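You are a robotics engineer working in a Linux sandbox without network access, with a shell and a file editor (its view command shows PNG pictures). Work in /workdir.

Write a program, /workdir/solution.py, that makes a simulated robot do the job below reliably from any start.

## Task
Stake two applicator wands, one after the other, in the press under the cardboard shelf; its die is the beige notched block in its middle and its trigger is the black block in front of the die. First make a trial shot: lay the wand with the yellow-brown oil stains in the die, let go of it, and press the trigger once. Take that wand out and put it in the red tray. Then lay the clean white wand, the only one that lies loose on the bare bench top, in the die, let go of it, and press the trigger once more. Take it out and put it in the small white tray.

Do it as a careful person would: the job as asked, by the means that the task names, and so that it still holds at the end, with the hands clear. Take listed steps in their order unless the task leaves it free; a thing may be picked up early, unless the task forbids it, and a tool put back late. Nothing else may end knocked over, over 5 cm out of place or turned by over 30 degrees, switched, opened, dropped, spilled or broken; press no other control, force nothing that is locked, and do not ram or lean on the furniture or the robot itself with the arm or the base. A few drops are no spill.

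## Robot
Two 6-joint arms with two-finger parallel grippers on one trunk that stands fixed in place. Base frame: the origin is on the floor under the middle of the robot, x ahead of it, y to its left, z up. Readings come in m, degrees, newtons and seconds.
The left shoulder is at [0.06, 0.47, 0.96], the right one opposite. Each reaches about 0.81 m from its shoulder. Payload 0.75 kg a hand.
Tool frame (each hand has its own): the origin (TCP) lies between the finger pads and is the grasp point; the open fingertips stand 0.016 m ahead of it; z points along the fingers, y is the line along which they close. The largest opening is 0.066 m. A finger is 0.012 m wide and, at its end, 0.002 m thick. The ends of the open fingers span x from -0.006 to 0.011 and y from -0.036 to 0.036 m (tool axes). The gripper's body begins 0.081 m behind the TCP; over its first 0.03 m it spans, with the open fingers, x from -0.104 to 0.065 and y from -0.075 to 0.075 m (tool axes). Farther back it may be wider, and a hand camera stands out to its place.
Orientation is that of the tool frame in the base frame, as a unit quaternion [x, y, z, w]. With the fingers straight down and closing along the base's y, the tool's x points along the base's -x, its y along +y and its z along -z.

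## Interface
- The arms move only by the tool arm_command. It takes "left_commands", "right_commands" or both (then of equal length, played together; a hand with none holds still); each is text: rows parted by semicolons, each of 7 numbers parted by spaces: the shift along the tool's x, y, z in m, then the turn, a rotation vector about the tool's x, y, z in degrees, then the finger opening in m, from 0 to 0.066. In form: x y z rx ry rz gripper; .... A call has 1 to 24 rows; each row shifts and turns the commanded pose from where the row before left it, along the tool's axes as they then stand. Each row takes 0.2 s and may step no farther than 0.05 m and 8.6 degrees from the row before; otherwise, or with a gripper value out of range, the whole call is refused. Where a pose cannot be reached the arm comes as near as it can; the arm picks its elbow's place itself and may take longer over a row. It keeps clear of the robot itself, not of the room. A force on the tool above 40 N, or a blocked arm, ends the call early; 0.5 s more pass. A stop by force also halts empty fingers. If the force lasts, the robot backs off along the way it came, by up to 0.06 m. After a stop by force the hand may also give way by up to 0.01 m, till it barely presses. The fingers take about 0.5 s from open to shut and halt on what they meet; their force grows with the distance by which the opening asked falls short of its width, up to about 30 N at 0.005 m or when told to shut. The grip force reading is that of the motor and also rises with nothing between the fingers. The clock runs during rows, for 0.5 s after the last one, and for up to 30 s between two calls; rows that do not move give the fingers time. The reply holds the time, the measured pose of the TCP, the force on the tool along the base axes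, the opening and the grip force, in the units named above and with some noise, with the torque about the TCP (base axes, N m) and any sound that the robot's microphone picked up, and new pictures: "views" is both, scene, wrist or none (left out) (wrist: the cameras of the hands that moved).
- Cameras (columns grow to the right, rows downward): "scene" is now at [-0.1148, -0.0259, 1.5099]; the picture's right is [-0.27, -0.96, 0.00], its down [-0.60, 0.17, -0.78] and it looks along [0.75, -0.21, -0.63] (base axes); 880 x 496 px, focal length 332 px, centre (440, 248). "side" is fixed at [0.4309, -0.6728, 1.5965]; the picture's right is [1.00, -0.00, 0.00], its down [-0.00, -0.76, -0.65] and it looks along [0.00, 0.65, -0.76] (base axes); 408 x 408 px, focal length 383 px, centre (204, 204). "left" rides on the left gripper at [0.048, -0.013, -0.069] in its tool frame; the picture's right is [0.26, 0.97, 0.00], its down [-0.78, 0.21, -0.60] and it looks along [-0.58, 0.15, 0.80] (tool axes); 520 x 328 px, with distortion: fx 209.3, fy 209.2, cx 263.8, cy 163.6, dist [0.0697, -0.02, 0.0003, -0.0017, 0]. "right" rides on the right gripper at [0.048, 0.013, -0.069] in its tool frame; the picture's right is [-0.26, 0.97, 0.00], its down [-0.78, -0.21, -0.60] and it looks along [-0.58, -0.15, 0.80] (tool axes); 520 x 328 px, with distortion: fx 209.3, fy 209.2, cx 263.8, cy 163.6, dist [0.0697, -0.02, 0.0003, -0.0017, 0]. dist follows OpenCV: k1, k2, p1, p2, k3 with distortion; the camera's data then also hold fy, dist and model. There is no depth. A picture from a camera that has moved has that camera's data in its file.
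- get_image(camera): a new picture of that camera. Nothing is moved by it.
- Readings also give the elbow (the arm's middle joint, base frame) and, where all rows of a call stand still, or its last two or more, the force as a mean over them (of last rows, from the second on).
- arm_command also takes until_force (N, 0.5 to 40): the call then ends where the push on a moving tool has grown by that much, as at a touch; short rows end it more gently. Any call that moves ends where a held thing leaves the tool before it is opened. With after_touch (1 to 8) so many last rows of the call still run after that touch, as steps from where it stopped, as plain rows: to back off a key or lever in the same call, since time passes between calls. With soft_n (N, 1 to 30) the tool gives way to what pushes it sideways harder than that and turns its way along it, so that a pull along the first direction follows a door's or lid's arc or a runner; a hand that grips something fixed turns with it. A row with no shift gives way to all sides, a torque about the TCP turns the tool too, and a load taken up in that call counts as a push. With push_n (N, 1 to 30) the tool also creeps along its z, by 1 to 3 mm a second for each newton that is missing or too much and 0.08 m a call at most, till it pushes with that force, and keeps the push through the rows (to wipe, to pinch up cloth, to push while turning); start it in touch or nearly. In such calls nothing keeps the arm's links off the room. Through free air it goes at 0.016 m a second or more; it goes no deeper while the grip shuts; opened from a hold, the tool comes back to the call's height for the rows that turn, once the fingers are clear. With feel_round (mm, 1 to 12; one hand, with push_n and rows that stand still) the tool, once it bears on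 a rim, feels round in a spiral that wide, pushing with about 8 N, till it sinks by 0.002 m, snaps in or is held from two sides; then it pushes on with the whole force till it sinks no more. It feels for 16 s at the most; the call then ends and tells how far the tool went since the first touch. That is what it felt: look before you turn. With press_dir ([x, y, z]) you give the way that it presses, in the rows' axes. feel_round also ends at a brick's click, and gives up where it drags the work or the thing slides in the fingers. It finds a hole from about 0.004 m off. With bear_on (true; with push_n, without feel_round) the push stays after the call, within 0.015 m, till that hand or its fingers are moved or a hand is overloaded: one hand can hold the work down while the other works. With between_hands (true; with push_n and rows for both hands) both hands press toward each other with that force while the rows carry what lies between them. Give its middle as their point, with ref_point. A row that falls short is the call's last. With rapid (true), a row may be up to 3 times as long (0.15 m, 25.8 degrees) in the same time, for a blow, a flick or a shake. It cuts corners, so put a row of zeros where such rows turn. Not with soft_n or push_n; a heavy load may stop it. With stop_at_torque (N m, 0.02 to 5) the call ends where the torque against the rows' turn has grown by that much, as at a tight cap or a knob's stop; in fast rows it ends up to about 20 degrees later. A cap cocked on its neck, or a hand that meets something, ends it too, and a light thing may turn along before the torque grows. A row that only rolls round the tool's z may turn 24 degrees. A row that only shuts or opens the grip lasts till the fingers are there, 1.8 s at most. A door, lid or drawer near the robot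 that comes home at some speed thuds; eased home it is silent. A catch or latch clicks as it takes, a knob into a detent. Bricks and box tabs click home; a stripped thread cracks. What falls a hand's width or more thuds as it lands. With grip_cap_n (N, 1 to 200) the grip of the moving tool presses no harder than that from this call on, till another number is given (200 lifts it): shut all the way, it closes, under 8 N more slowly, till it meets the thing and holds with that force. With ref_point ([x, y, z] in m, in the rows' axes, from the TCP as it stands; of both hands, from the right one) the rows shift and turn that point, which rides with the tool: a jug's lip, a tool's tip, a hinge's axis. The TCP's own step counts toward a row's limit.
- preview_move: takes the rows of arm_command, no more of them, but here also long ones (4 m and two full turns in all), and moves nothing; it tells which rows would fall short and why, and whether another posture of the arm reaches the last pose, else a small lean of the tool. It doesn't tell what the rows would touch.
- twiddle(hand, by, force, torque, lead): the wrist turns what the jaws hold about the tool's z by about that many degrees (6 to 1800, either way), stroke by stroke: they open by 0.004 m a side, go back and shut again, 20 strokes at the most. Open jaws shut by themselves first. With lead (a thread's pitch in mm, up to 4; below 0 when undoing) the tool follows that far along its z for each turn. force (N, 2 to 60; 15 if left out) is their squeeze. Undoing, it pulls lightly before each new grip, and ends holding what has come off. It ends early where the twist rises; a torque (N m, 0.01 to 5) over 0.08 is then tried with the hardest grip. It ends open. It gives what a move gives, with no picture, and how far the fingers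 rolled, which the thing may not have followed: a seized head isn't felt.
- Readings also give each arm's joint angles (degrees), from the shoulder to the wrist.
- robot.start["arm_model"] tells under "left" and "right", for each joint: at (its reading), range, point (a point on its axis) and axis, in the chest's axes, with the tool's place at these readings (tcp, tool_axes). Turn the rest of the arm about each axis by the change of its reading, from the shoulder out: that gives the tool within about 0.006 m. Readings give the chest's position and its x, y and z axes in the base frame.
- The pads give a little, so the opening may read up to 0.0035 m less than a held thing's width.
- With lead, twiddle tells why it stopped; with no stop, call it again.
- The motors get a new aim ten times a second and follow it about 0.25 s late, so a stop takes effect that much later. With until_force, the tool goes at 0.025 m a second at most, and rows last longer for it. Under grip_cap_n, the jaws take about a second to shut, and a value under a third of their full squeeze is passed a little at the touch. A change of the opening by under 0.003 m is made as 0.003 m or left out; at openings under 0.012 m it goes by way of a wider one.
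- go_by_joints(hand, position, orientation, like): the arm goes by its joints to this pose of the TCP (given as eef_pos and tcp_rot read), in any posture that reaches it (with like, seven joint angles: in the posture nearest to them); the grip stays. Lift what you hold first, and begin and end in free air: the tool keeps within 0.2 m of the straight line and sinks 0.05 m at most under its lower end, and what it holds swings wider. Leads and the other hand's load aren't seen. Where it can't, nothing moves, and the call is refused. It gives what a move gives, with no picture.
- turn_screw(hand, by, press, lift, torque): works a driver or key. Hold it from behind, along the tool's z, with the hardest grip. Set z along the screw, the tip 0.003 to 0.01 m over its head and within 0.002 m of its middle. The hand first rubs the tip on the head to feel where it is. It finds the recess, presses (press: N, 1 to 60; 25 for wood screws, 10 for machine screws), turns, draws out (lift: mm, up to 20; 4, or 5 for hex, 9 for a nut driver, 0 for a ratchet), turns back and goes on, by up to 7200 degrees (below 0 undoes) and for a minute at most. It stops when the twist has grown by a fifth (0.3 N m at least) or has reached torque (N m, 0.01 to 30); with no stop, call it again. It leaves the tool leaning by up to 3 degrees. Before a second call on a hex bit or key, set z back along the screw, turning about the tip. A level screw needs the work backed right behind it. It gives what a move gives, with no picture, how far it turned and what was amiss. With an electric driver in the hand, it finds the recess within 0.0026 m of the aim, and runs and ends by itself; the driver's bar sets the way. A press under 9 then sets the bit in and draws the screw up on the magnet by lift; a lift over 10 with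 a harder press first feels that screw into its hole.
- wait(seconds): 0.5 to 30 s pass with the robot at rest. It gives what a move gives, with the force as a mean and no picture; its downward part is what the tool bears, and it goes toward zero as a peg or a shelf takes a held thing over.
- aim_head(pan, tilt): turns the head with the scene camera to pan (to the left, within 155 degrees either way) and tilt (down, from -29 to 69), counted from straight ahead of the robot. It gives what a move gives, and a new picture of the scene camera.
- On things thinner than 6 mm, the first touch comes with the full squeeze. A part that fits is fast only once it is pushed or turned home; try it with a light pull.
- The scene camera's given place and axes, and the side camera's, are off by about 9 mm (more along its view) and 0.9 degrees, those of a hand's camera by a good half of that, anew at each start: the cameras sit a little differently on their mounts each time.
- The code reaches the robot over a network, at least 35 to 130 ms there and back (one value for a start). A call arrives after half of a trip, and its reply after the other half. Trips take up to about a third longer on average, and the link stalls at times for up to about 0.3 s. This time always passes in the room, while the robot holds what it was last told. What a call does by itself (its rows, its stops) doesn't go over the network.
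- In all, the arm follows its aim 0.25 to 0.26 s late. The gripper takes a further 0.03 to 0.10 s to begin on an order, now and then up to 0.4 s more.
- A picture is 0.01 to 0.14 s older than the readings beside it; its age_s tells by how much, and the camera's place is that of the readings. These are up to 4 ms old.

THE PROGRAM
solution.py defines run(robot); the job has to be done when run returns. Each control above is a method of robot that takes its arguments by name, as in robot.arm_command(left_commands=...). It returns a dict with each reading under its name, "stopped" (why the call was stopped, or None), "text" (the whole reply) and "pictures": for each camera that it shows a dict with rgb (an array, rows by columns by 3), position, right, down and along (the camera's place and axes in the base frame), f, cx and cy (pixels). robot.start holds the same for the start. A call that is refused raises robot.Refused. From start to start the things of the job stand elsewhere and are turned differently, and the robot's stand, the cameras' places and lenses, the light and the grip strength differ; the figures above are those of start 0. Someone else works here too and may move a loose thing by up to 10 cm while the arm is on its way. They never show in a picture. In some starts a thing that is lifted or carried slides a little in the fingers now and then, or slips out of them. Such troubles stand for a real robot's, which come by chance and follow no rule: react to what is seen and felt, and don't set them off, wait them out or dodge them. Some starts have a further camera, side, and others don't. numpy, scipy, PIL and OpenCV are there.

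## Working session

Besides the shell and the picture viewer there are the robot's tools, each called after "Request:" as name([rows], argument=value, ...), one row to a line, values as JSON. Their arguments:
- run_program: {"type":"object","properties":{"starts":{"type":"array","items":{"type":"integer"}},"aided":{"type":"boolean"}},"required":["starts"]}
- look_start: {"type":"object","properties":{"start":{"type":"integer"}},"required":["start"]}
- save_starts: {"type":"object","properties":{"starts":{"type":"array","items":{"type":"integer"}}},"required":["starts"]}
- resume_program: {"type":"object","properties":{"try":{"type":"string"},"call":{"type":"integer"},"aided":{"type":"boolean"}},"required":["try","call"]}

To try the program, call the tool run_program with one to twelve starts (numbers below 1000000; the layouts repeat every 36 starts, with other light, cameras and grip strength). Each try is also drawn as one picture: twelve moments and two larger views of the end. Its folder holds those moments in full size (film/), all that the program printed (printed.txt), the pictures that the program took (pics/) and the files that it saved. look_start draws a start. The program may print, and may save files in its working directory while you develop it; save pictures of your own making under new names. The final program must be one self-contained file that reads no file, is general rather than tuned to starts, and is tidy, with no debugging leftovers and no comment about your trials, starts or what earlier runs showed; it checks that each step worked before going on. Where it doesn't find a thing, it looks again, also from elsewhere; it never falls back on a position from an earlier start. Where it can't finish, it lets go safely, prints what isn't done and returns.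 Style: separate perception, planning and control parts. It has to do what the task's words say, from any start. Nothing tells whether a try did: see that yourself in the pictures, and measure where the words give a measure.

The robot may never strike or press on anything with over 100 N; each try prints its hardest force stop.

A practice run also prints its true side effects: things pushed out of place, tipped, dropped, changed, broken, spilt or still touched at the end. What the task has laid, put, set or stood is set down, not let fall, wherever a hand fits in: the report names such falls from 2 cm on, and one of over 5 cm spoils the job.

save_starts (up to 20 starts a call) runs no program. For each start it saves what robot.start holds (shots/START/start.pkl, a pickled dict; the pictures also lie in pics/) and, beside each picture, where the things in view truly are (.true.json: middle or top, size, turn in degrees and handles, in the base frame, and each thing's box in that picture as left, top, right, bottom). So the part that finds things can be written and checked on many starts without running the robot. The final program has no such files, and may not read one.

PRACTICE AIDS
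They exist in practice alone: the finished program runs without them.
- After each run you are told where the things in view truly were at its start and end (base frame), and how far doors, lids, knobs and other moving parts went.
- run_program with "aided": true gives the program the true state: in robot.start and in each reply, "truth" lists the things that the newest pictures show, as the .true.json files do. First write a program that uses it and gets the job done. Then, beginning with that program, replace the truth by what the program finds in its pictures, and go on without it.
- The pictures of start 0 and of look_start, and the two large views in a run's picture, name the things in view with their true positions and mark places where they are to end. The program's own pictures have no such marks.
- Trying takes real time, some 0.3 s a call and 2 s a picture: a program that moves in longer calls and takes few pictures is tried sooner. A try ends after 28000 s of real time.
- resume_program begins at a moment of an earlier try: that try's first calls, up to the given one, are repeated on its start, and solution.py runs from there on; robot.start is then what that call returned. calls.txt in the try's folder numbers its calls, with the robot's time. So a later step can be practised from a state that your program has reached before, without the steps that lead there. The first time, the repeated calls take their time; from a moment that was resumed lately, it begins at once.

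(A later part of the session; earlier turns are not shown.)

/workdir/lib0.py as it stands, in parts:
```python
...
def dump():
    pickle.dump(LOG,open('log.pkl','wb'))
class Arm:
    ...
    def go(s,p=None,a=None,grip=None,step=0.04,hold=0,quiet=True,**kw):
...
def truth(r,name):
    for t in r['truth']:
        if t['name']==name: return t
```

View /workdir/tmp/m.png

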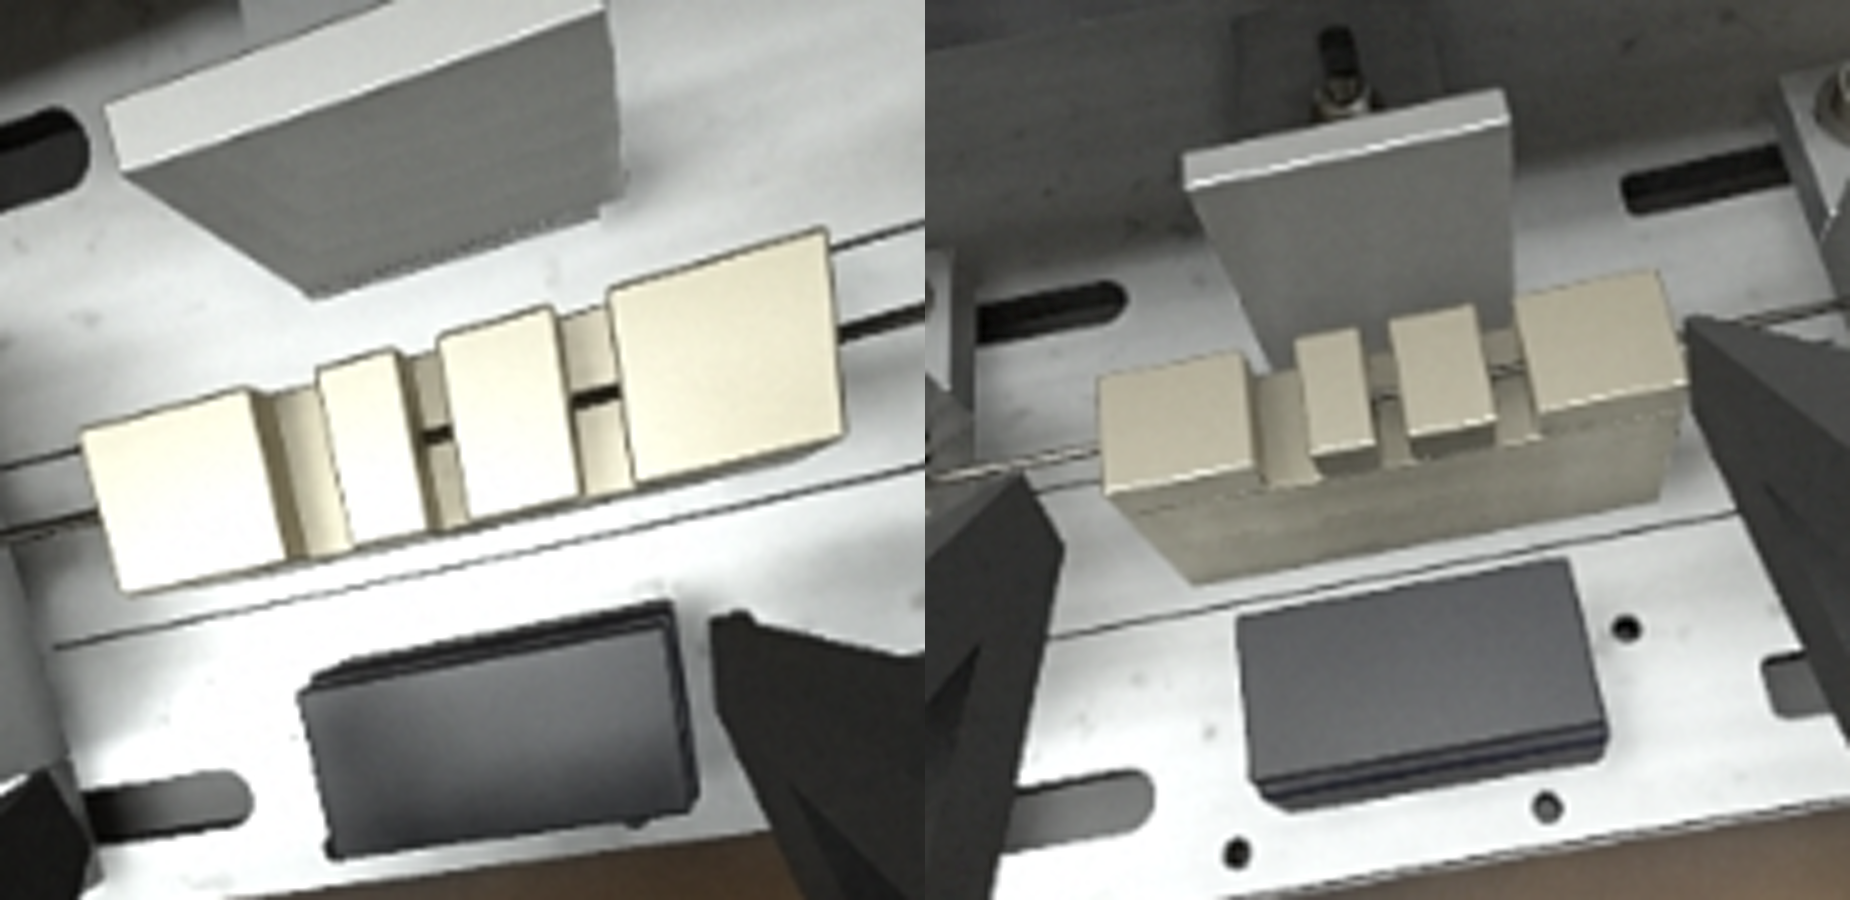

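```bash
cd /workdir; cat > ba0.py <<'E'
import numpy as np, json, cv2
from scipy.optimize import least_squares
from scipy.spatial.transform import Rotation as Rot
np.set_printoptions(precision=4, suppress=True, linewidth=160)
def cam(f):
    j=json.load(open(f)); R=np.array([j['right'],j['down'],j['along']]).T
    U,_,V=np.linalg.svd(R); return np.array(j['position']),U@V,j
def proj(P,p,R,j):
    K=np.array([[j['f'],0,j['cx']],[0,j['fy'],j['cy']],[0,0,1]])
    return cv2.projectPoints(np.ascontiguousarray((P-p)@R),np.zeros(3),np.zeros(3),K,np.array(j['dist'],float))[0][:,0]
par=dict(xf=.503,xr=.519,zt=.801,zn=.7935,zb=.762,A0=-.025,A1=-.04,B0=-.046,B1=-.052,C0=-.055,C1=-.064,D0=-.068,D1=-.085,
 sf=.535,sr=.539,sl=-.035,sR=-.07,sz=.806,tf=.464,tr=.484,tl=-.035,tR=-.075,tz=.787,h1x=.46,h1y=-.03,h2x=.46,h2y=-.07,h3x=.48,h3y=-.08)
obs=[]
def add(img,x0,y0,s,X0,lst):
    for k,(X,Y) in lst: obs.append((img,k.split(),(x0+(X-X0+.5)/s-.5,y0+(Y+.5)/s-.5)))
def teeth(v):
    o=[]
    for t,q in zip('ABCD',v):
        for k,uv in zip(['xr %s0 zt','xr %s1 zt','xf %s0 zt','xf %s1 zt'],q):
            if uv: o.append((k%t,uv))
    return o
add('005_start0/pics/008_right',180,0,5,0,teeth([[(82,430),(246,388),(122,593),(287,558)],[(318,370),(394,349),(355,545),(427,529)],[(440,338),(552,307),(471,520),(580,495)],[(609,290),(828,228),(635,483),(843,435)]])+
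 [('sf sl sz',(122,172)),('sr sl sz',(104,104)),('sf sR sz',(604,8)),('tr tl tz',(299,692)),('tf tl tz',(334,858)),('tr tR tz',(667,618)),('tf tR tz',(688,808))])
add('005_start0/pics/012_right',170,60,5,925,teeth([[(1099,378),(1241,353),(1105,491),(1254,469)],[(1297,340),(1358,329),(1312,454),(1373,442)],[(1390,321),(1472,306),(1410,435),(1494,420)],[(1515,298),(1657,270),(1541,413),(1687,383)]])+
 [('xf A0 zb',(1195,586)),('xf D1 zb',(1659,500)),('sr sl sz',(1183,155)),('sr sR sz',(1504,90)),('sf sl sz',(1187,189)),('sf sR sz',(1508,121)),('tr tl tz',(1237,619)),('tr tR tz',(1567,560)),('tf tl tz',(1250,775)),('tf tR tz',(1605,718)),('h1x h1y zb',(1237,852)),('h2x h2y zb',(1547,806)),('h3x h3y zb',(1626,628))])
add('004_start0/pics/010_right',160,20,4,920,teeth([[0,0,(1638,401),(1490,425)],[0,0,(1438,434),(1379,443)],[0,0,(1349,449),(1272,461)],[(1262,517),(1146,537),(1232,468),(1109,492)]])+
 [('xf D1 zn',(1106,447)),('xf A0 zn',(1629,351)),('xf D1 zb',(1105,279)),('xf A0 zb',(1588,178)),('tf tR tz',(1119,200)),('tf tl tz',(1541,105)),('tr tR tz',(1188,328)),('tr tl tz',(1533,262)),('h3x h3y zb',(1106,167))])
imgs=sorted({o[0] for o in obs}); C={i:cam('runs/'+i+'.json') for i in imgs}; keys=list(par)
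def res(x):
    m=dict(zip(keys,x)); r=[]
    for n,i in enumerate(imgs):
        d=x[len(keys)+6*n:][:6]; p,R,j=C[i]
        P=np.array([[m[k] for k in o[1]] for o in obs if o[0]==i]); uv=np.array([o[2] for o in obs if o[0]==i])
        r+=list(((proj(P,p+d[:3],Rot.from_rotvec(d[3:]).as_matrix()@R,j)-uv)/.4).ravel())+list(d[:3]/.02)+list(d[3:]/.2)
    r+=[(m['tf']+m['tr']-2*.474)/.0005,(m['tl']+m['tR']+2*.055)/.0005,(m['tz']-.787)/.0003,(m['xf']+m['xr']-2*.511)/.0005]
    return np.array(r)
s=least_squares(res,np.r_[list(par.values()),np.zeros(6*len(imgs))],x_scale=.001)
print({k:round(v,4) for k,v in zip(keys,s.x.tolist())}, np.sqrt(np.mean(s.fun**2)))
for n,i in enumerate(imgs):
    d=s.x[len(keys)+6*n:][:6]; print(i,d[:3]*1000,np.degrees(d[3:]))
E
python3 ba0.py
```

```text
{'xf': 0.5018, 'xr': 0.5202, 'zt': 0.8013, 'zn': 0.7934, 'zb': 0.7605, 'A0': -0.0175, 'A1': -0.0385, 'B0': -0.0467, 'B1': -0.0554, 'C0': -0.0603, 'C1': -0.0722, 'D0': -0.0782, 'D1': -0.0985, 'sf': 0.5373, 'sr': 0.5427, 'sl': -0.0366, 'sR': -0.081, 'sz': 0.8168, 'tf': 0.4624, 'tr': 0.4857, 'tl': -0.031, 'tR': -0.079, 'tz': 0.787, 'h1x': 0.4563, 'h1y': -0.0213, 'h2x': 0.4554, 'h2y': -0.0703, 'h3x': 0.4807, 'h3y': -0.0886} 0.745346897306581
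004_start0/pics/010_right [-7.4061 -5.3041  1.745 ] [-2.727   1.7699  2.5129]
005_start0/pics/008_right [12.8497 -8.5936  8.4818] [-3.4558  0.8477  2.6751]
005_start0/pics/012_right [ 9.7686 -9.7015 15.4876] [-4.5684  0.4431 -0.3059]
```

```bash
cd /workdir; cat > dev.py <<'E'
import numpy as np, json, cv2, glob, pickle
from scipy.optimize import least_squares
from scipy.spatial.transform import Rotation as Rot
from scipy.ndimage import map_coordinates
np.set_printoptions(precision=4, suppress=True, linewidth=160)
def load(f):
    j=json.load(open(f+'.json')); j['rgb']=cv2.imread(f+'.png')[:,:,::-1].copy(); return j
class Cam:
    def __init__(s,j):
        R=np.array([j['right'],j['down'],j['along']]).T; U,_,V=np.linalg.svd(R)
        s.R=U@V; s.p=np.array(j['position'],float); s.j=j; s.rgb=j['rgb']; s.R0=s.R.copy(); s.p0=s.p.copy()
        s.f=np.array([j['f'],j.get('fy',j['f'])]); s.c=np.array([j['cx'],j['cy']]); s.k=np.array(j.get('dist',np.zeros(5)),float)
    def proj(s,P,p=None,R=None):
        Q=(P-(s.p if p is None else p))@(s.R if R is None else R)
        z=np.maximum(Q[...,2],1e-4); x=np.clip(Q[...,0]/z,-2,2); y=np.clip(Q[...,1]/z,-2,2); r2=x*x+y*y; k1,k2,p1,p2,k3=s.k
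        g=1+np.minimum(r2,3)*(k1+np.minimum(r2,3)*k2)
        return np.stack([x*g+2*p1*x*y+p2*(r2+2*x*x),y*g+p1*(r2+2*y*y)+2*p2*x*y],-1)*s.f+s.c
    def ray(s,uv):
        K=np.array([[s.f[0],0,s.c[0]],[0,s.f[1],s.c[1]],[0,0,1]])
        n=cv2.undistortPoints(np.array(uv,float).reshape(-1,1,2),K,s.k)[:,0]
        return np.c_[n,np.ones(len(n))]@s.R.T
    def onz(s,uv,z):
        d=s.ray(uv); return s.p+d*((z-s.p[2])/d[:,2])[:,None]
PAR={'xf': 0.5018, 'xr': 0.5202, 'zt': 0.8013, 'zn': 0.7934, 'zb': 0.7605, 'A0': -0.0175, 'A1': -0.0385, 'B0': -0.0467, 'B1': -0.0554, 'C0': -0.0603, 'C1': -0.0722, 'D0': -0.0782, 'D1': -0.0985, 'sf': 0.5373, 'sr': 0.5427, 'sl': -0.0366, 'sR': -0.081, 'sz': 0.8168, 'tf': 0.4624, 'tr': 0.4857, 'tl': -0.031, 'tR': -0.079, 'tz': 0.787}
def boxes(m):
    B=[[m['xf'],m['xr'],m[t+'1'],m[t+'0'],m['zn'],m['zt']] for t in 'ABCD']
    B+=[[m['xf'],m['xr'],m['D1'],m['A0'],m['zb'],m['zn']],[m['sf'],m['sr'],m['sR'],m['sl'],m['zb'],m['sz']],[m['tf'],m['tr'],m['tR'],m['tl'],m['zb'],m['tz']]]
    return np.array(B)
def samples(m,ref=PAR):
    P=[];D=[]
    for bi,(b,b0) in enumerate(zip(boxes(m),boxes(ref))):
        for ax in range(3):
            o=[a for a in range(3) if a!=ax]
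            n=max(2,int((b0[2*ax+1]-b0[2*ax])/.0015))
            for i in (0,1):
                for j in (0,1):
                    if bi<4 and ax!=2 and j==0: continue
                    if bi==4 and ax!=2 and j==1: continue
                    q=np.zeros((n,3)); q[:,o[0]]=b[2*o[0]+i]; q[:,o[1]]=b[2*o[1]+j]
                    q[:,ax]=b[2*ax]+(b[2*ax+1]-b[2*ax])*(np.arange(n)+1)/(n+1)
                    P.append(q); D.append(np.tile(np.eye(3)[ax],(n,1)))
    return np.vstack(P),np.vstack(D)
def visible(P,eye,B):
    d=eye-P; lo=B[:,0::2]+2e-5; hi=B[:,1::2]-2e-5
    t0=(lo[None]-P[:,None])/d[:,None]; t1=(hi[None]-P[:,None])/d[:,None]
    a=np.minimum(t0,t1).max(2); b=np.maximum(t0,t1).min(2)
    return ~((a<b)&(b>0)).any(1)
def search(c,P,D,r):
    uv=c.proj(P); t=c.proj(P+D*1e-4)-uv; t/=np.linalg.norm(t,axis=1)[:,None]; n=np.c_[-t[:,1],t[:,0]]
    if not hasattr(c,'g'):
        im=cv2.GaussianBlur(np.sqrt(c.rgb.astype(np.float32)+10),(0,0),0.8)
        c.g=(cv2.Sobel(im,-1,1,0)/8,cv2.Sobel(im,-1,0,1)/8)
    s=np.arange(-r,r+.01,.25); Q=(uv[:,None]+n[:,None]*s[None,:,None]).astype(np.float32)
    gx=cv2.remap(c.g[0],Q[...,0],Q[...,1],cv2.INTER_CUBIC); gy=cv2.remap(c.g[1],Q[...,0],Q[...,1],cv2.INTER_CUBIC)
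    gn=np.linalg.norm(gx*n[:,0,None,None]+gy*n[:,1,None,None],axis=2); gt=np.linalg.norm(gx*t[:,0,None,None]+gy*t[:,1,None,None],axis=2)
    g=gn-gt; pk=np.zeros_like(g); pk[:,1:-1]=np.where((gn[:,1:-1]>=gn[:,2:])&(gn[:,1:-1]>gn[:,:-2]),g[:,1:-1],0)
    i=np.argmax(np.minimum(pk,1.0)*np.exp(-.5*(s/r/.7)**2),1); st=pk[np.arange(len(P)),i]
    return uv+n*s[i][:,None],n,np.clip((st-.1)/.4,0,1)
def fit(c,m,rs=(8,5,3,2,1.5)):
    P0,D0=samples(m); B=boxes(m)
    for r in rs:
        v=visible(P0,c.p,B); P,D=P0[v],D0[v]
        q,n,w=search(c,P,D,r); ctr=P.mean(0)
        def pose(x):
            dR=Rot.from_rotvec(x[3:]).as_matrix(); return ctr+dR@(c.p-ctr)+x[:3],dR@c.R
        f=lambda x:np.r_[w*((c.proj(P,*pose(x))-q)*n).sum(1),x[:3]/.01,x[3:]/.05]
        s=least_squares(f,np.zeros(6),loss='cauchy',f_scale=max(.4,r/5),x_scale=[.001]*3+[.01]*3); c.p,c.R=pose(s.x)
    e=((c.proj(P)-q)*n).sum(1); c.obs=(v,q,n,w)
    return (w*(abs(e)<.7)).mean()
def coarse(c,m):
    P,D=samples(m); v=visible(P,c.p,boxes(m)); P,D=P[v],D[v]; ctr=P.mean(0)
    im=cv2.GaussianBlur(np.sqrt(c.rgb.astype(np.float32)+10),(0,0),1.3); gx,gy=cv2.Sobel(im,-1,1,0)/8,cv2.Sobel(im,-1,0,1)/8
    J=[(gx*gx-gy*gy).sum(2),(2*gx*gy).sum(2)]; nn=(gx*gx+gy*gy).sum(2)+.15**2; pad=70
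    J=[cv2.copyMakeBorder(a/nn,200,200,200,200,0) for a in J]
    best=(-1,)
    view=ctr-c.p; dist=np.linalg.norm(view); view/=dist
    for a in np.radians([-6,-3,0,3,6]):
        for dz in np.array([-.16,-.12,-.08,-.04,0,.04,.08,.12,.16])*dist:
            R=Rot.from_rotvec(view*a).as_matrix()@c.R; p=c.p+view*dz
            uv=c.proj(P,p,R); t=c.proj(P+D*1e-4,p,R)-uv; an=2*np.arctan2(t[:,1],t[:,0]); S=np.zeros((2*pad+1,)*2,np.float32)
            for (u,w_),cs,sn in zip(np.rint(uv).astype(int)[::2],-np.cos(an)[::2],-np.sin(an)[::2]):
                if -100<u<620 and -100<w_<428:
                    sl=np.s_[w_+200-pad:w_+201+pad,u+200-pad:u+201+pad]; S+=np.float32(cs)*J[0][sl]+np.float32(sn)*J[1][sl]
            _,mx,_,loc=cv2.minMaxLoc(S)
            if mx>best[0]: best=(mx,p,R,np.array(loc)-pad)
    _,c.p,c.R,sh=best
    uv=c.proj(P)+sh
    s=least_squares(lambda x:(c.proj(P,c.p+x)-uv).ravel(),np.zeros(3)); c.p=c.p+s.x
    return best[0]/len(P)*2
def draw(c,P,s=3,col=(0,0,255)):
    im=cv2.resize(c.rgb[:,:,::-1],None,fx=s,fy=s,interpolation=cv2.INTER_CUBIC)
    for u in c.proj(P): cv2.circle(im,tuple(np.rint(((u+.5)*s-.5)*8).astype(int).tolist()),8,col,-1,cv2.LINE_AA,3)
    return im
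E
cat > ba1.py <<'E'
from dev import *
F=['005_start0/pics/%03d_right'%i for i in (6,7,8,10,11,12,13,15,16)]+['005_start0/pics/%03d_left'%i for i in (25,26,27)]+['004_start0/pics/%03d_right'%i for i in (8,9,10,11,14)]
C=[Cam(load('runs/'+f)) for f in F]; m=dict(PAR); keys=list(m)
for c in C: c.cs=coarse(c,m); c.q=fit(c,m)
for it in range(3):
    good=[c for c in C if c.q>.35]
    def res(x):
        mm=dict(zip(keys,x)); P,_=samples(mm); r=[]
        for i,c in enumerate(good):
            d=x[len(keys)+6*i:][:6]; v,q,n,w=c.obs
            r.append(w*((c.proj(P[v],c.p+d[:3],Rot.from_rotvec(d[3:]).as_matrix()@c.R)-q)*n).sum(1))
        k=mm; r.append(np.array([k['tf']+k['tr']-2*.474,k['tl']+k['tR']+2*.055,k['tz']-.787,k['xf']+k['xr']-2*.511])/.0002)
        return np.concatenate(r)
    s=least_squares(res,np.r_[[m[k] for k in keys],np.zeros(6*len(good))],loss='soft_l1',f_scale=.4,x_scale=.001,max_nfev=15)
    m=dict(zip(keys,s.x.tolist()))
    for c in C: c.q=fit(c,m,(3,2,1.5,1.5))
print({k:round(v,4) for k,v in m.items()})
for f,c in zip(F,C): print(f,'%.2f %.2f'%(c.cs,c.q),c.p0,((c.p-c.p0)*1000).round(1),np.degrees(Rot.from_matrix(c.R@c.R0.T).as_rotvec()).round(1))
pickle.dump((m,F,C),open('tmp/ba1.pkl','wb'))
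P,_=samples(m)
cv2.imwrite('tmp/m.png',np.vstack([np.hstack([draw(c,P[c.obs[0]])[:540,420:1040] for c in r]) for r in ([C[0],C[2],C[6]],[C[10],C[11],C[14]])]))
E
time python3 ba1.py
```

```text
{'xf': 0.5017, 'xr': 0.5203, 'zt': 0.8002, 'zn': 0.7583, 'zb': 0.7607, 'A0': -0.0182, 'A1': -0.0387, 'B0': -0.0468, 'B1': -0.0552, 'C0': -0.0602, 'C1': -0.0717, 'D0': -0.0775, 'D1': -0.0974, 'sf': 0.5365, 'sr': 0.5421, 'sl': -0.0367, 'sR': -0.0805, 'sz': 0.8157, 'tf': 0.4623, 'tr': 0.4857, 'tl': -0.031, 'tR': -0.079, 'tz': 0.787}
005_start0/pics/006_right 0.62 0.74 [ 0.4637 -0.0747  1.0033] [12.7 -9.1  5.5] [-3.1  1.5  2.4]
005_start0/pics/007_right 0.56 0.62 [ 0.484 -0.079  0.947] [ 10.6 -10.6   5.3] [-2.4  0.2  2.8]
005_start0/pics/008_right 0.53 0.69 [ 0.4834 -0.0714  0.9111] [12.7 -9.8  5. ] [-2.5  0.8  2.7]
005_start0/pics/010_right 0.47 0.63 [ 0.5021 -0.0685  0.9212] [15.8 -9.5  3.1] [-2.6  1.9  2.7]
005_start0/pics/011_right 0.58 0.72 [ 0.4773 -0.0548  0.9285] [11.1 -9.1  9.2] [-4.4  0.6  0.9]
005_start0/pics/012_right 0.69 0.70 [ 0.4269 -0.0555  0.9136] [ 9.7 -9.3 10.6] [-4.6 -0.3 -0.4]
005_start0/pics/013_right 0.40 0.62 [ 0.4624 -0.1116  0.9127] [ 14.2 -14.4   7.1] [-3.5 -1.4  0.6]
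005_start0/pics/015_right 0.62 0.71 [ 0.4643 -0.0784  0.9363] [13.3 -6.9  7.3] [-3.3 -1.2  1.1]
005_start0/pics/016_right 0.58 0.62 [ 0.4633 -0.1698  0.9724] [11.4 -8.9  8.1] [-4.1  1.   1.2]
005_start0/pics/025_left 0.72 0.71 [ 0.4602 -0.0109  1.0061] [ 1.3  1.  -4.2] [-2.8  1.6 -0.7]
005_start0/pics/026_left 0.73 0.55 [ 0.4752 -0.0053  0.923 ] [ 0.3 -0.7 -0.7] [-2.5  0.9  0.2]
005_start0/pics/027_left 0.74 0.66 [ 0.4636 -0.0118  0.9334] [-0.9  1.  -1.8] [-2.4  0.8  0.4]
004_start0/pics/008_right 0.70 0.67 [ 0.3536 -0.0429  0.9087] [-6.3 -5.9  1.2] [-2.4  1.5  3. ]
004_start0/pics/009_right 0.65 0.53 [ 0.3835 -0.0429  0.879 ] [-6.3 -4.2 -0.9] [-2.7  1.2  2.7]
004_start0/pics/010_right 0.63 0.49 [ 0.3987 -0.0431  0.8629] [-5.2 -4.2 -1.9] [-2.9  1.2  2.2]
004_start0/pics/011_right 0.48 0.40 [ 0.3979 -0.0403  0.8366] [ 0.8 -4.2 -7.3] [-3.9 -0.8 -0.2]
004_start0/pics/014_right 0.57 0.50 [ 0.3727 -0.1086  0.8603] [-0.8 -7.8 -4. ] [-3.7 -0.5  1.2]/workdir/dev.py:45: RuntimeWarning: divide by zero encountered in divide
  t0=(lo[None]-P[:,None])/d[:,None]; t1=(hi[None]-P[:,None])/d[:,None]

real	0m28.629s
user	0m36.158s
sys	0m0.627s
```

View /workdir/tmp/m.png

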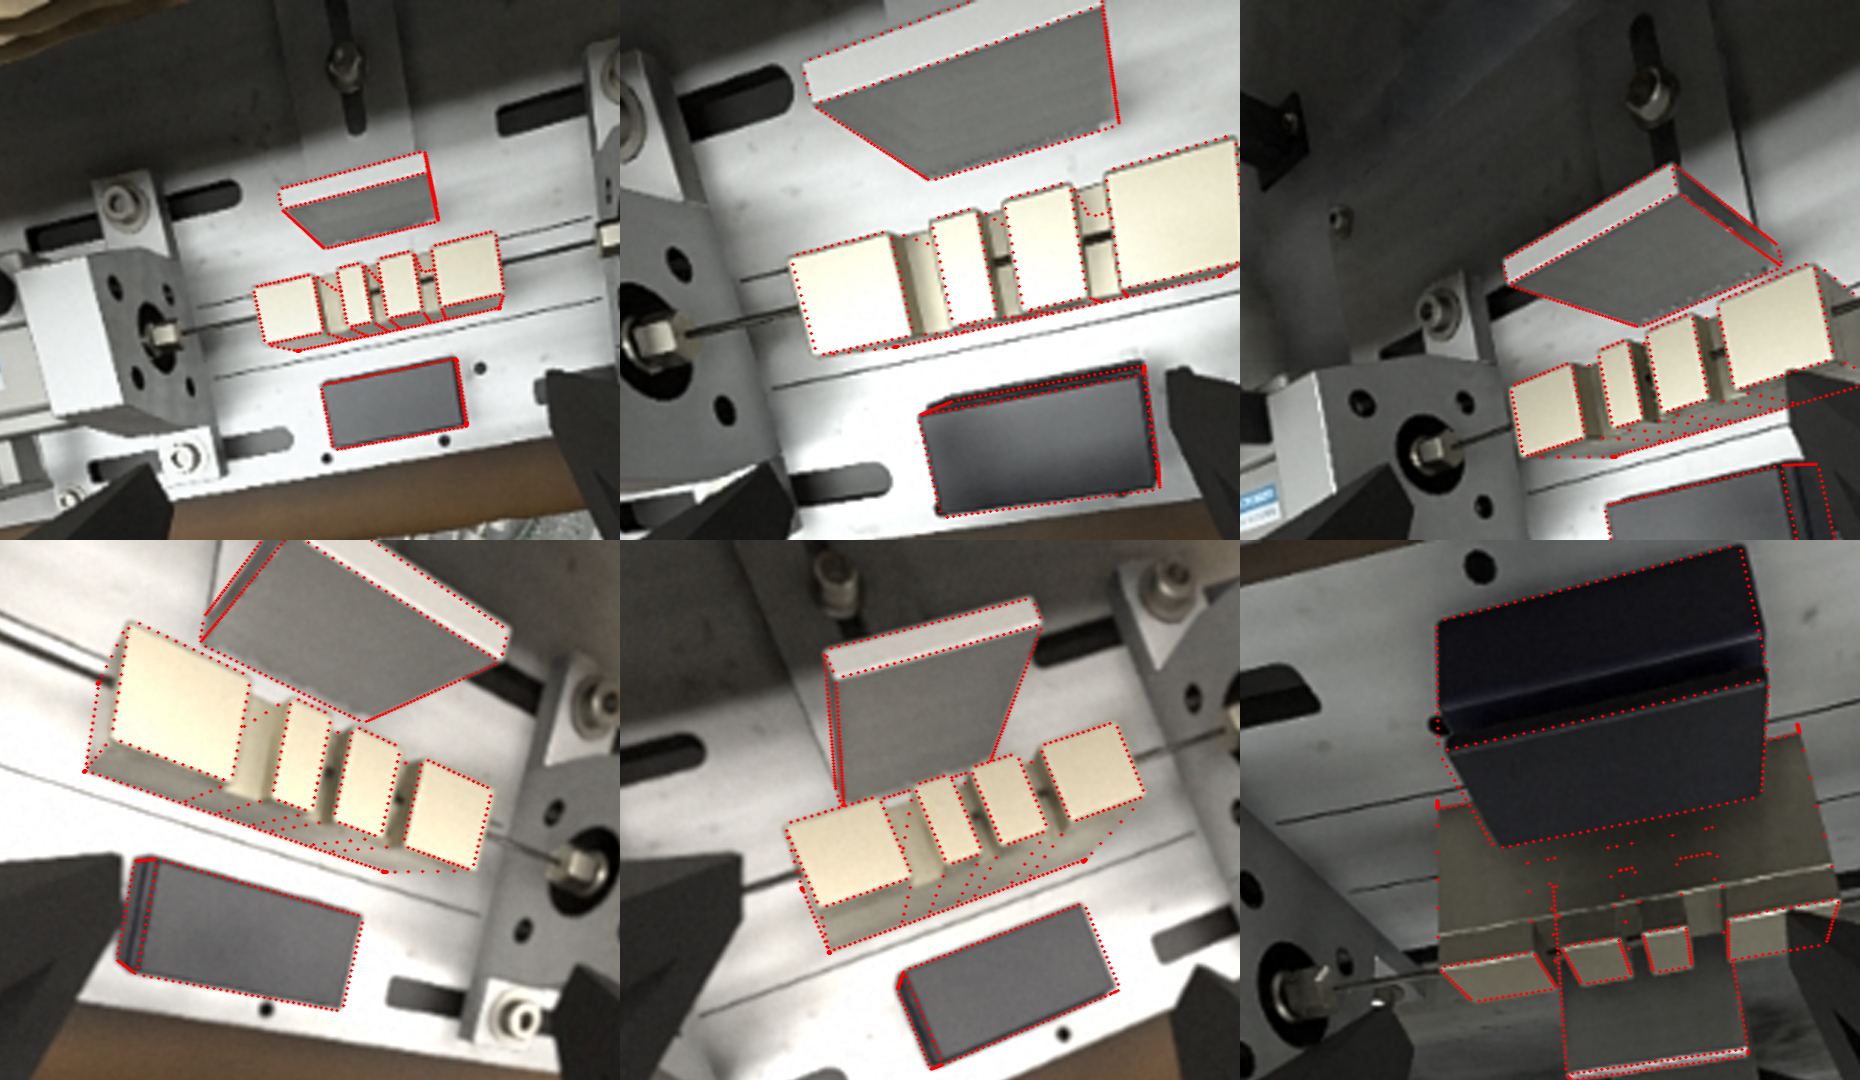

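```bash
cd /workdir; cat > tri.py <<'E'
from dev import *
m,F,C=pickle.load(open('tmp/ba1.pkl','rb')); D=dict(zip([f[2:3]+f[-9:-6] if f.endswith('right') else 'L'+f[-8:-5] for f in F],C))
def like(f,ref):
    c=Cam(load('runs/'+f)); c.p=c.p0+ref.p-ref.p0; c.R=ref.R@ref.R0.T@c.R0; return c
D['5017']=like('005_start0/pics/017_right',D['5016']); D['5019']=like('005_start0/pics/019_right',D['5016'])
D['L029']=like('005_start0/pics/029_left',D['L027']); D['L030']=like('005_start0/pics/030_left',D['L027']); D['L031']=like('005_start0/pics/031_left',D['L027'])
D['4005']=like('004_start0/pics/005_right',D['4008'])
# name: (x0,x1,y0,y1,z0,z1)
BX=[(.49,.532,-.148,-.128,.76,.825),(.49,.532,.017,.037,.76,.825),(.49,.532,-.195,-.148,.775,.817),(.49,.532,.037,.085,.775,.817),
 (.47,.545,-.255,-.25,.755,.80),(.47,.475,-.255,-.18,.755,.80),(.47,.545,.14,.145,.755,.80),(.47,.475,.07,.145,.755,.80),
 (.52,.55,-.195,-.15,.817,.85),(.52,.55,.04,.085,.817,.85),(.448,.62,-.2,.09,.75,.7605),(.557,.917,-.308,.292,.875,.896)]
def drawb(c,BX,s=1.8):
    im=cv2.resize(c.rgb[:,:,::-1],None,fx=s,fy=s,interpolation=cv2.INTER_CUBIC)
    for b in BX:
        for ax in range(3):
            o=[a for a in range(3) if a!=ax]
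            for i in (0,1):
                for j in (0,1):
                    q=np.zeros((30,3)); q[:,o[0]]=b[2*o[0]+i]; q[:,o[1]]=b[2*o[1]+j]; q[:,ax]=np.linspace(b[2*ax],b[2*ax+1],30)
                    Q=(q-c.p)@c.R; ok=np.linalg.norm(Q[:,:2],axis=1)<1.6*Q[:,2]
                    if ok.sum()>1: cv2.polylines(im,[np.rint((c.proj(q[ok])+.5)*s).astype(np.int32)],False,(0,0,255) if (j==1 and ax<2) else (0,200,0),1,cv2.LINE_AA)
    return im
def tri(**o):
    A=np.zeros((3,3)); b=np.zeros(3); 
    for k,uv in o.items():
        c=D[k[1:]]; d=c.ray([np.array(uv)/1.8-.5])[0]; d/=np.linalg.norm(d); M=np.eye(3)-np.outer(d,d); A+=M; b+=M@c.p
    return np.linalg.solve(A,b)
if __name__=='__main__':
    cv2.imwrite('tmp/m.png',np.vstack([np.hstack([drawb(D[k],BX) for k in r]) for r in (['5016','5017'],['5006','L029'],['4008','4009'])]))
E
python3 tri.py
```

```text
(no output)
```

View /workdir/tmp/m.png

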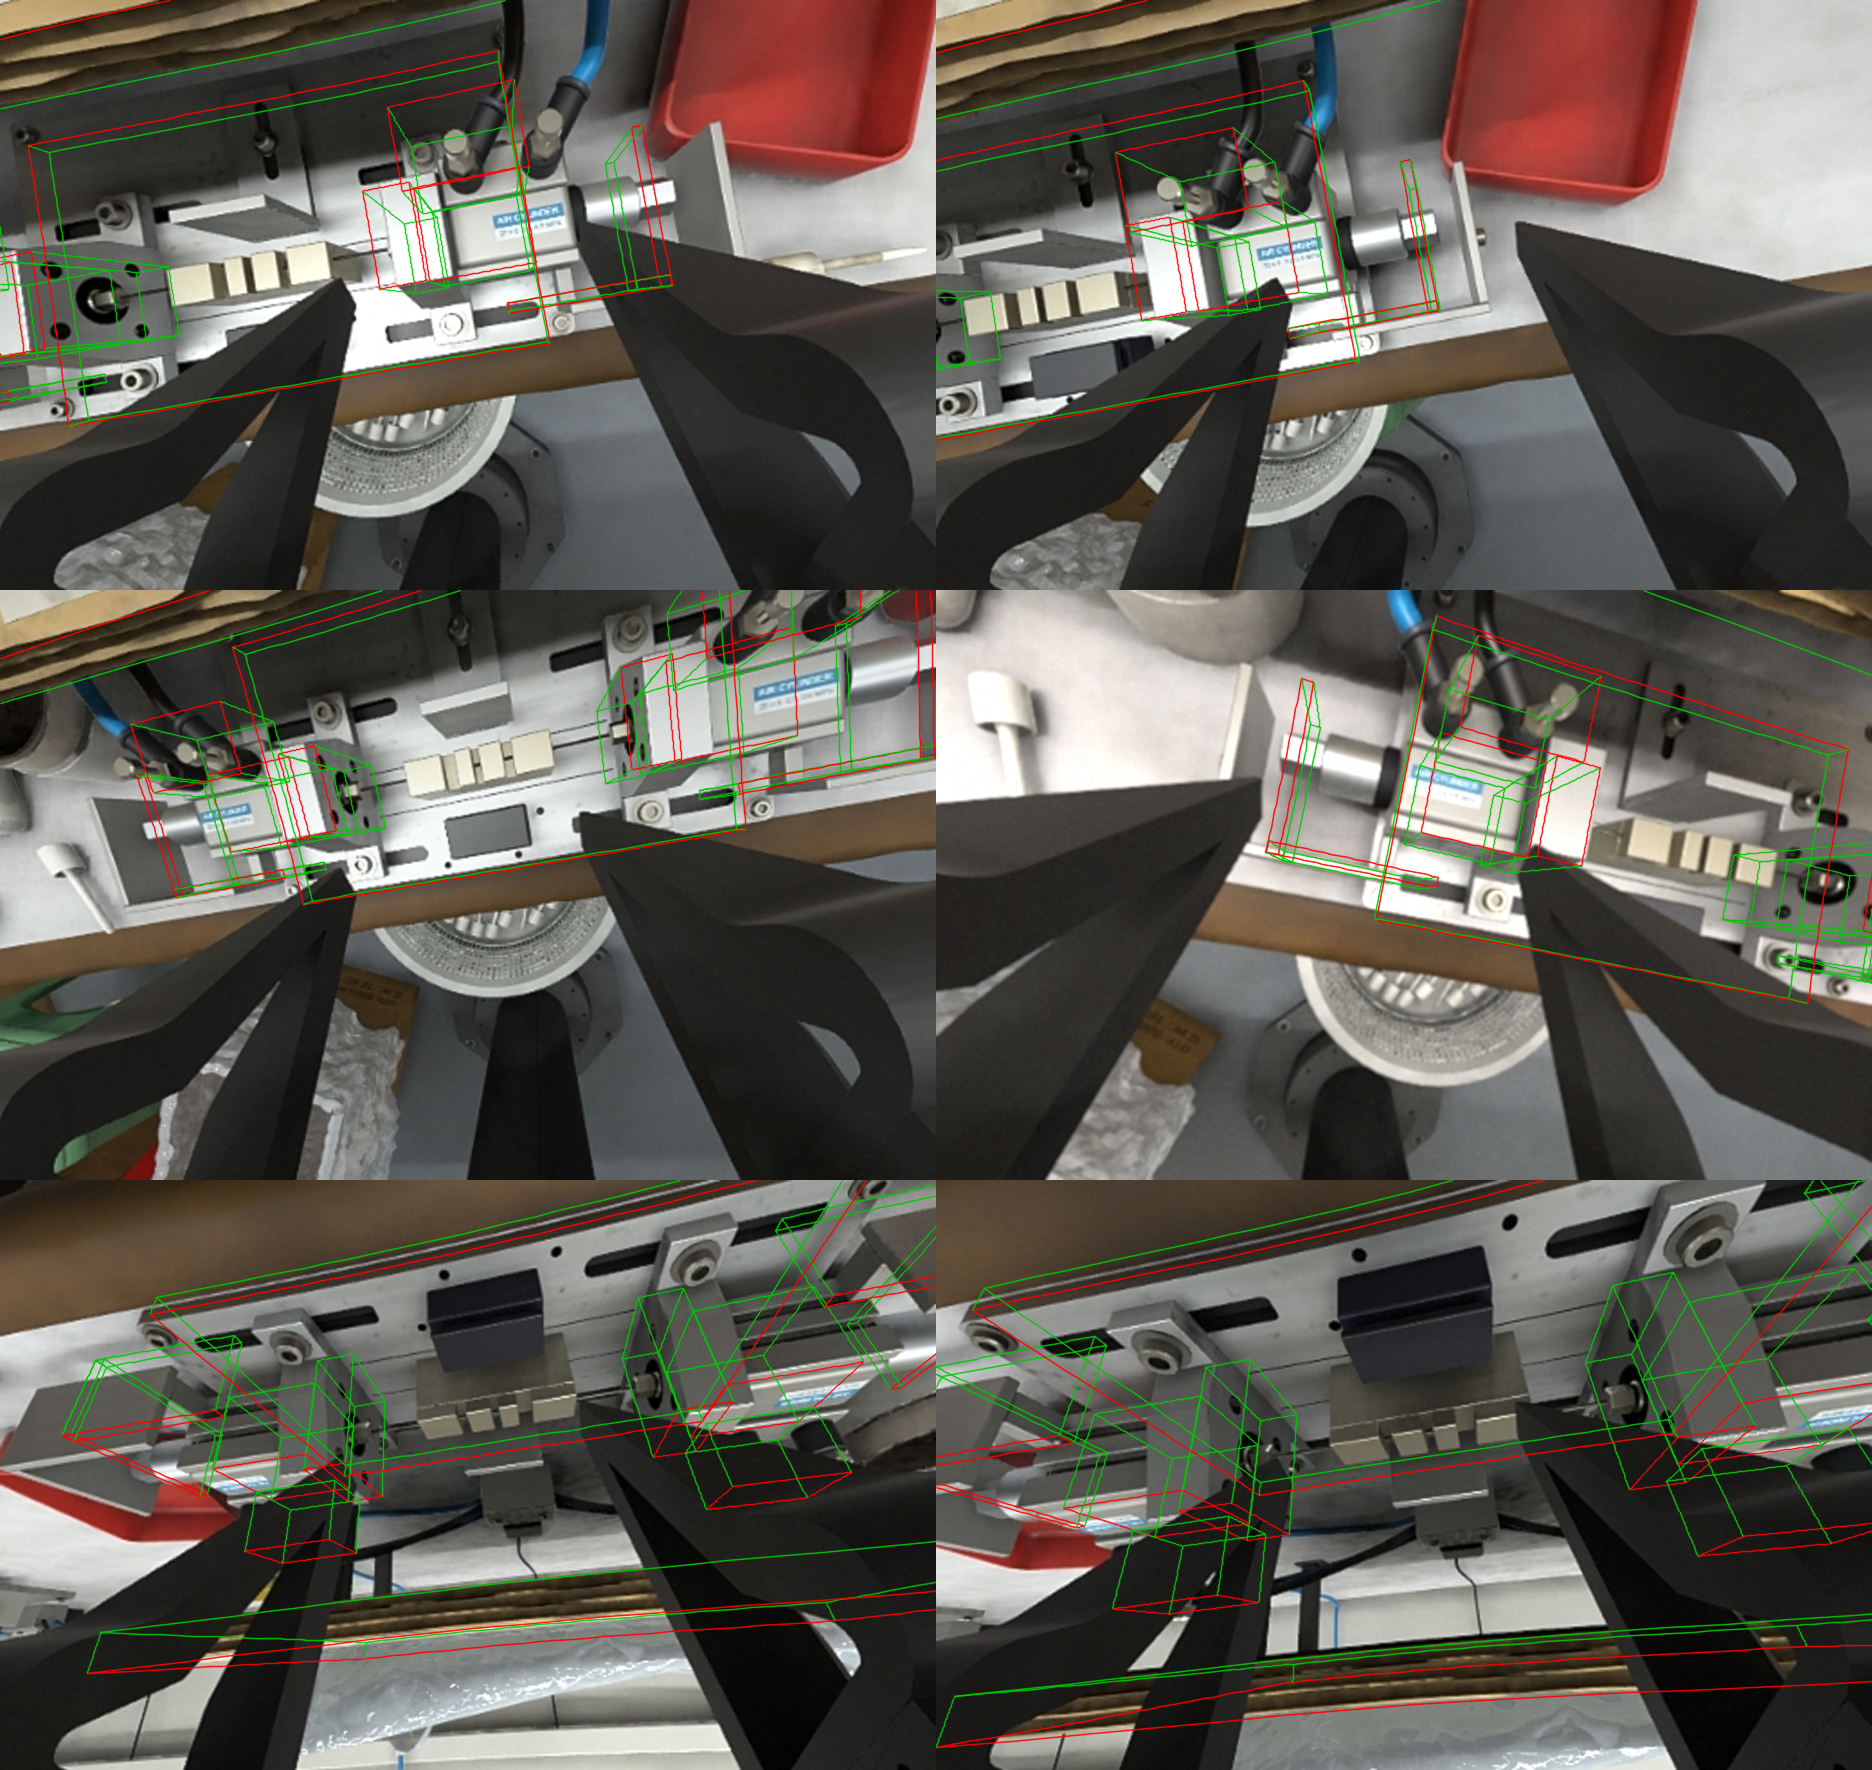

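```bash
cd /workdir; python3 - <<'E'
from tri import *
def o(x,y,c,r): return (x-936*c,y-590*r)
print('R fit1 top',tri(a5016=o(456,141,0,0),a5017=o(1168,189,1,0)))
print('R fit2 top',tri(a5016=o(547,121,0,0),a5017=o(1256,172,1,0)))
print('R guard far top',tri(a5016=o(716,123,0,0),a5017=o(1460,163,1,0),a4008=o(157,1515,0,2)))
print('R guard near top',tri(a5017=o(1489,310,1,0),a4008=o(4,1425,0,2)))
print('R guard near inner top',tri(a5017=o(1368,328,1,0),a4008=o(160,1410,0,2)))
print('R bracket top near-inner',tri(a5016=o(388,285,0,0),a5017=o(1147,318,1,0),a5006=o(647,768,0,1),a4008=o(322,1440,0,2)))
print('R bracket top near-outer',tri(a5016=o(440,281,0,0),a5017=o(1203,308,1,0),a5006=o(712,757,0,1),a4008=o(277,1446,0,2)))
print('R bracket top far-inner',tri(a5016=o(379,180,0,0),a5017=o(1139,218,1,0),a5006=o(645,645,0,1)))
print('L bracket top near-inner',tri(aL029=o(1592,868,1,1),a5006=o(320,838,0,1),a4008=o(693,1412,0,2)))
print('L bracket top near-outer',tri(aL029=o(1534,848,1,1),a5006=o(283,846,0,1),a4008=o(752,1402,0,2)))
print('L fit1 top',tri(aL029=o(1563,697,1,1),a5006=o(184,752,0,1)))
print('L fit2 top',tri(aL029=o(1467,667,1,1),a5006=o(122,768,0,1)))
print('L guard far top',tri(aL029=o(1245,665,1,1),a5006=o(90,798,0,1)))
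print('bolt R',tri(a5016=o(452,324,0,0),a5006=o(649,812,0,1),a4008=o(291,1355,0,2)))
print('bolt L',tri(aL029=o(1492,901,1,1),a5006=o(362,864,0,1),a4008=o(699,1273,0,2)))
print('L guard near top',D['5006'].onz([np.array(o(127,907,0,1))/1.8],.806))
print('bench white edge',D['5006'].onz([np.array(o(30,942,0,1))/1.8],.75),D['5016'].onz([np.array(o(900,283,0,0))/1.8],.75))
print('bench brown edge',D['5006'].onz([np.array(o(30,978,0,1))/1.8],.745),D['5016'].onz([np.array(o(900,335,0,0))/1.8],.745))
print('plate corners',D['5016'].onz([np.array(o(575,338,0,0))/1.8],.76),D['L029'].onz([np.array(o(1366,900,1,1))/1.8],.76))
E
```

```text
R fit1 top [ 0.5296 -0.1723  0.8577]
R fit2 top [ 0.5306 -0.2026  0.8553]
R guard far top [ 0.5352 -0.2761  0.813 ]
R guard near top [ 0.465  -0.2799  0.7931]
R guard near inner top [ 0.4708 -0.2152  0.7906]
R bracket top near-inner [ 0.4886 -0.1329  0.8202]
R bracket top near-outer [ 0.4877 -0.1564  0.8196]
R bracket top far-inner [ 0.5344 -0.1369  0.8282]
L bracket top near-inner [0.487  0.0197 0.8322]
L bracket top near-outer [0.4888 0.0425 0.8297]
L fit1 top [0.5319 0.0564 0.8587]
L fit2 top [0.5317 0.0881 0.8582]
L guard far top [0.5345 0.1615 0.8158]
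bolt R [ 0.4689 -0.1473  0.7752]
bolt L [0.4697 0.032  0.7756]
L guard near top [[0.4687 0.173  0.806 ]]
bench white edge [[0.452  0.3441 0.75  ]] [[ 0.4487 -0.3905  0.75  ]]
bench brown edge [[0.4206 0.3657 0.745 ]] [[ 0.42   -0.3895  0.745 ]]
plate corners [[ 0.4479 -0.2151  0.76  ]] [[0.4571 0.0967 0.76  ]]
```

```bash
cd /workdir; cat > body.py <<'E'
def run(robot):
    r=Arm(robot,'right'); l=Arm(robot,'left')
    die=np.array(truth(robot.start,'middle press die')['top'])
    o=die-[0.485,-0.043,0.787]
    V=dict(views='wrist',hold=2)
    l.go([0.36,0.3,1.05],(0,20,0))
    r.go([0.40,-0.3,1.0],(0,10,0))
    # fingers against the bench
    r.go(o+[0.62,-0.58,0.92],(0,20,0))
    for g in (0.066,0.045,0.03,0.018,0.0): r.go(grip=g,views='wrist',hold=4,tag='finger')
    r.go(o+[0.465,-0.37,0.88],(-90,15,0),grip=0.066,**V,tag='wand')
    r.go(o+[0.465,-0.345,0.83],(-90,15,0),**V,tag='wand')
    r.go(o+[0.465,-0.345,0.80],(-90,15,0),**V,tag='wand')
    r.go(o+[0.44,-0.36,0.80],(-90,15,25),**V,tag='wand')
    r.go(o+[0.44,-0.37,0.81],(-20,20,0),**V,tag='wand')
    r.go([0.38,-0.3,0.98],(0,10,0))
    r.go([0.36,-0.06,0.98],(0,0,0),grip=0.018)
    l.go([0.36,0.2,1.03],(0,20,0))
    l.go([0.36,0.10,1.04],(-90,100,0),grip=0.066,**V,tag='side')
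    r.go(None,(-90,0,0))
    l.go(**V,tag='side')
    r.go(None,(90,0,0))
    l.go(**V,tag='side')
    l.go([0.36,0.2,1.03],(0,20,0))
    l.go([0.36,0.36,1.03],(0,20,0))
    r.go(o+[0.46,-0.06,0.95],(0,25,10))
    r.go(o+[0.46,-0.043,0.87],(0,25,10),hold=2,tag='fr')
    for d,n in (([0,0,-.002],4),([0,0,.002],12),([0,0,-.002],10),([.002,0,0],5),([-.002,0,0],8),([0,.002,0],6),([0,-.002,0],8)):
        for i in range(n): r.go(r.cp+d,tag='fr')
    for i in range(4): r.go(hold=4,tag='fr')
    dump()
E
cat lib0.py body.py > solution.py
```

```text
(no output)
```

Request:
run_program(starts=[0], aided=true)

```text
start 0: the program ran to its end; ended at 114 s after 85 calls; force stops 0; side effects: none; picture: runs/006_start0/film.png
truly, at the start (base frame, m): oil-stained wand middle [0.465, -0.347, 0.759], turned 0.0 degrees; middle press die top [0.485, -0.043, 0.787], turned -90.0 degrees; middle press trigger middle [0.474, -0.055, 0.785], slid to -0.0 (shut 0.0, open 0.003); reject tray middle [0.594, -0.346, 0.767], turned 159.0 degrees; applicator wand middle [0.495, 0.266, 0.759], turned -71.0 degrees; weighing tray middle [0.6, 0.335, 0.76], turned 0.0 degrees; flocked tip middle [0.461, 0.255, 0.759], turned -71.0 degrees; staking pin middle [0.511, -0.122, 0.796], slid to -0.0 (shut 0.0, open 0.006); masking tape roll middle [0.604, 0.208, 0.803], turned -20.0 degrees; wand stem middle [0.696, 0.119, 0.905], turned 128.0 degrees; wide tape roll middle [0.603, 0.206, 0.772], turned -70.0 degrees; wand stem middle [0.708, 0.069, 0.905], turned 118.0 degrees; square bottle cap middle [0.485, 0.377, 0.763], turned -42.0 degrees; wand stem middle [0.694, 0.095, 0.905], turned -72.0 degrees; wand stem middle [0.696, 0.002, 0.905], turned 146.0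 degrees; wand stem middle [0.721, 0.001, 0.905], turned 178.0 degrees
truly, at the end (base frame, m): oil-stained wand middle [0.465, -0.347, 0.759], turned 0.0 degrees; middle press die top [0.485, -0.043, 0.787], turned -90.0 degrees; middle press trigger middle [0.474, -0.055, 0.785], slid to -0.0 (shut 0.0, open 0.003); reject tray middle [0.594, -0.346, 0.767], turned 159.0 degrees; applicator wand middle [0.495, 0.266, 0.759], turned -71.0 degrees; weighing tray middle [0.6, 0.335, 0.76], turned 0.0 degrees; staking pin middle [0.511, 0.011, 0.796], slid to -0.0 (shut 0.0, open 0.006); staking pin middle [0.511, -0.122, 0.796], slid to -0.0 (shut 0.0, open 0.006); masking tape roll middle [0.604, 0.208, 0.803], turned -20.0 degrees; flocked tip middle [0.461, 0.255, 0.759], turned -71.0 degrees; wand stem middle [0.696, 0.119, 0.905], turned 128.0 degrees; square bottle cap middle [0.485, 0.377, 0.763], turned -42.0 degrees; wide tape roll middle [0.603, 0.206, 0.772], turned -70.0 degrees; wand stem middle [0.694, 0.095, 0.905], turned -72.0 degrees; wand stem middle [0.708, 0.069, 0.905], turned 118.0 degrees; wand stem middle [0.696, 0.002, 0.905], turned 146.0 degrees
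truly, parts that move: middle press trigger slides from 0 (shut) to 3 (open) mm: -0 at the start, -0 to -0 on the way, -0 at the end; staking pin slides from 0 (shut) to 6 (open) mm: -0 at the start, -0 to -0 on the way, -0 at the end; fan head turns from 0 (shut) to 45 (open) degrees: -0 at the start, -0 to -0 on the way, -0 at the end; fan rotor turns from 0 (shut) to 360 (open) degrees: 0 at the start, 0 to 0 on the way, 0 at the end; middle press air lever turns from 90 (shut) to 0 (open) degrees: 0 at the start, 0 to 0 on the way, 0 at the end
```

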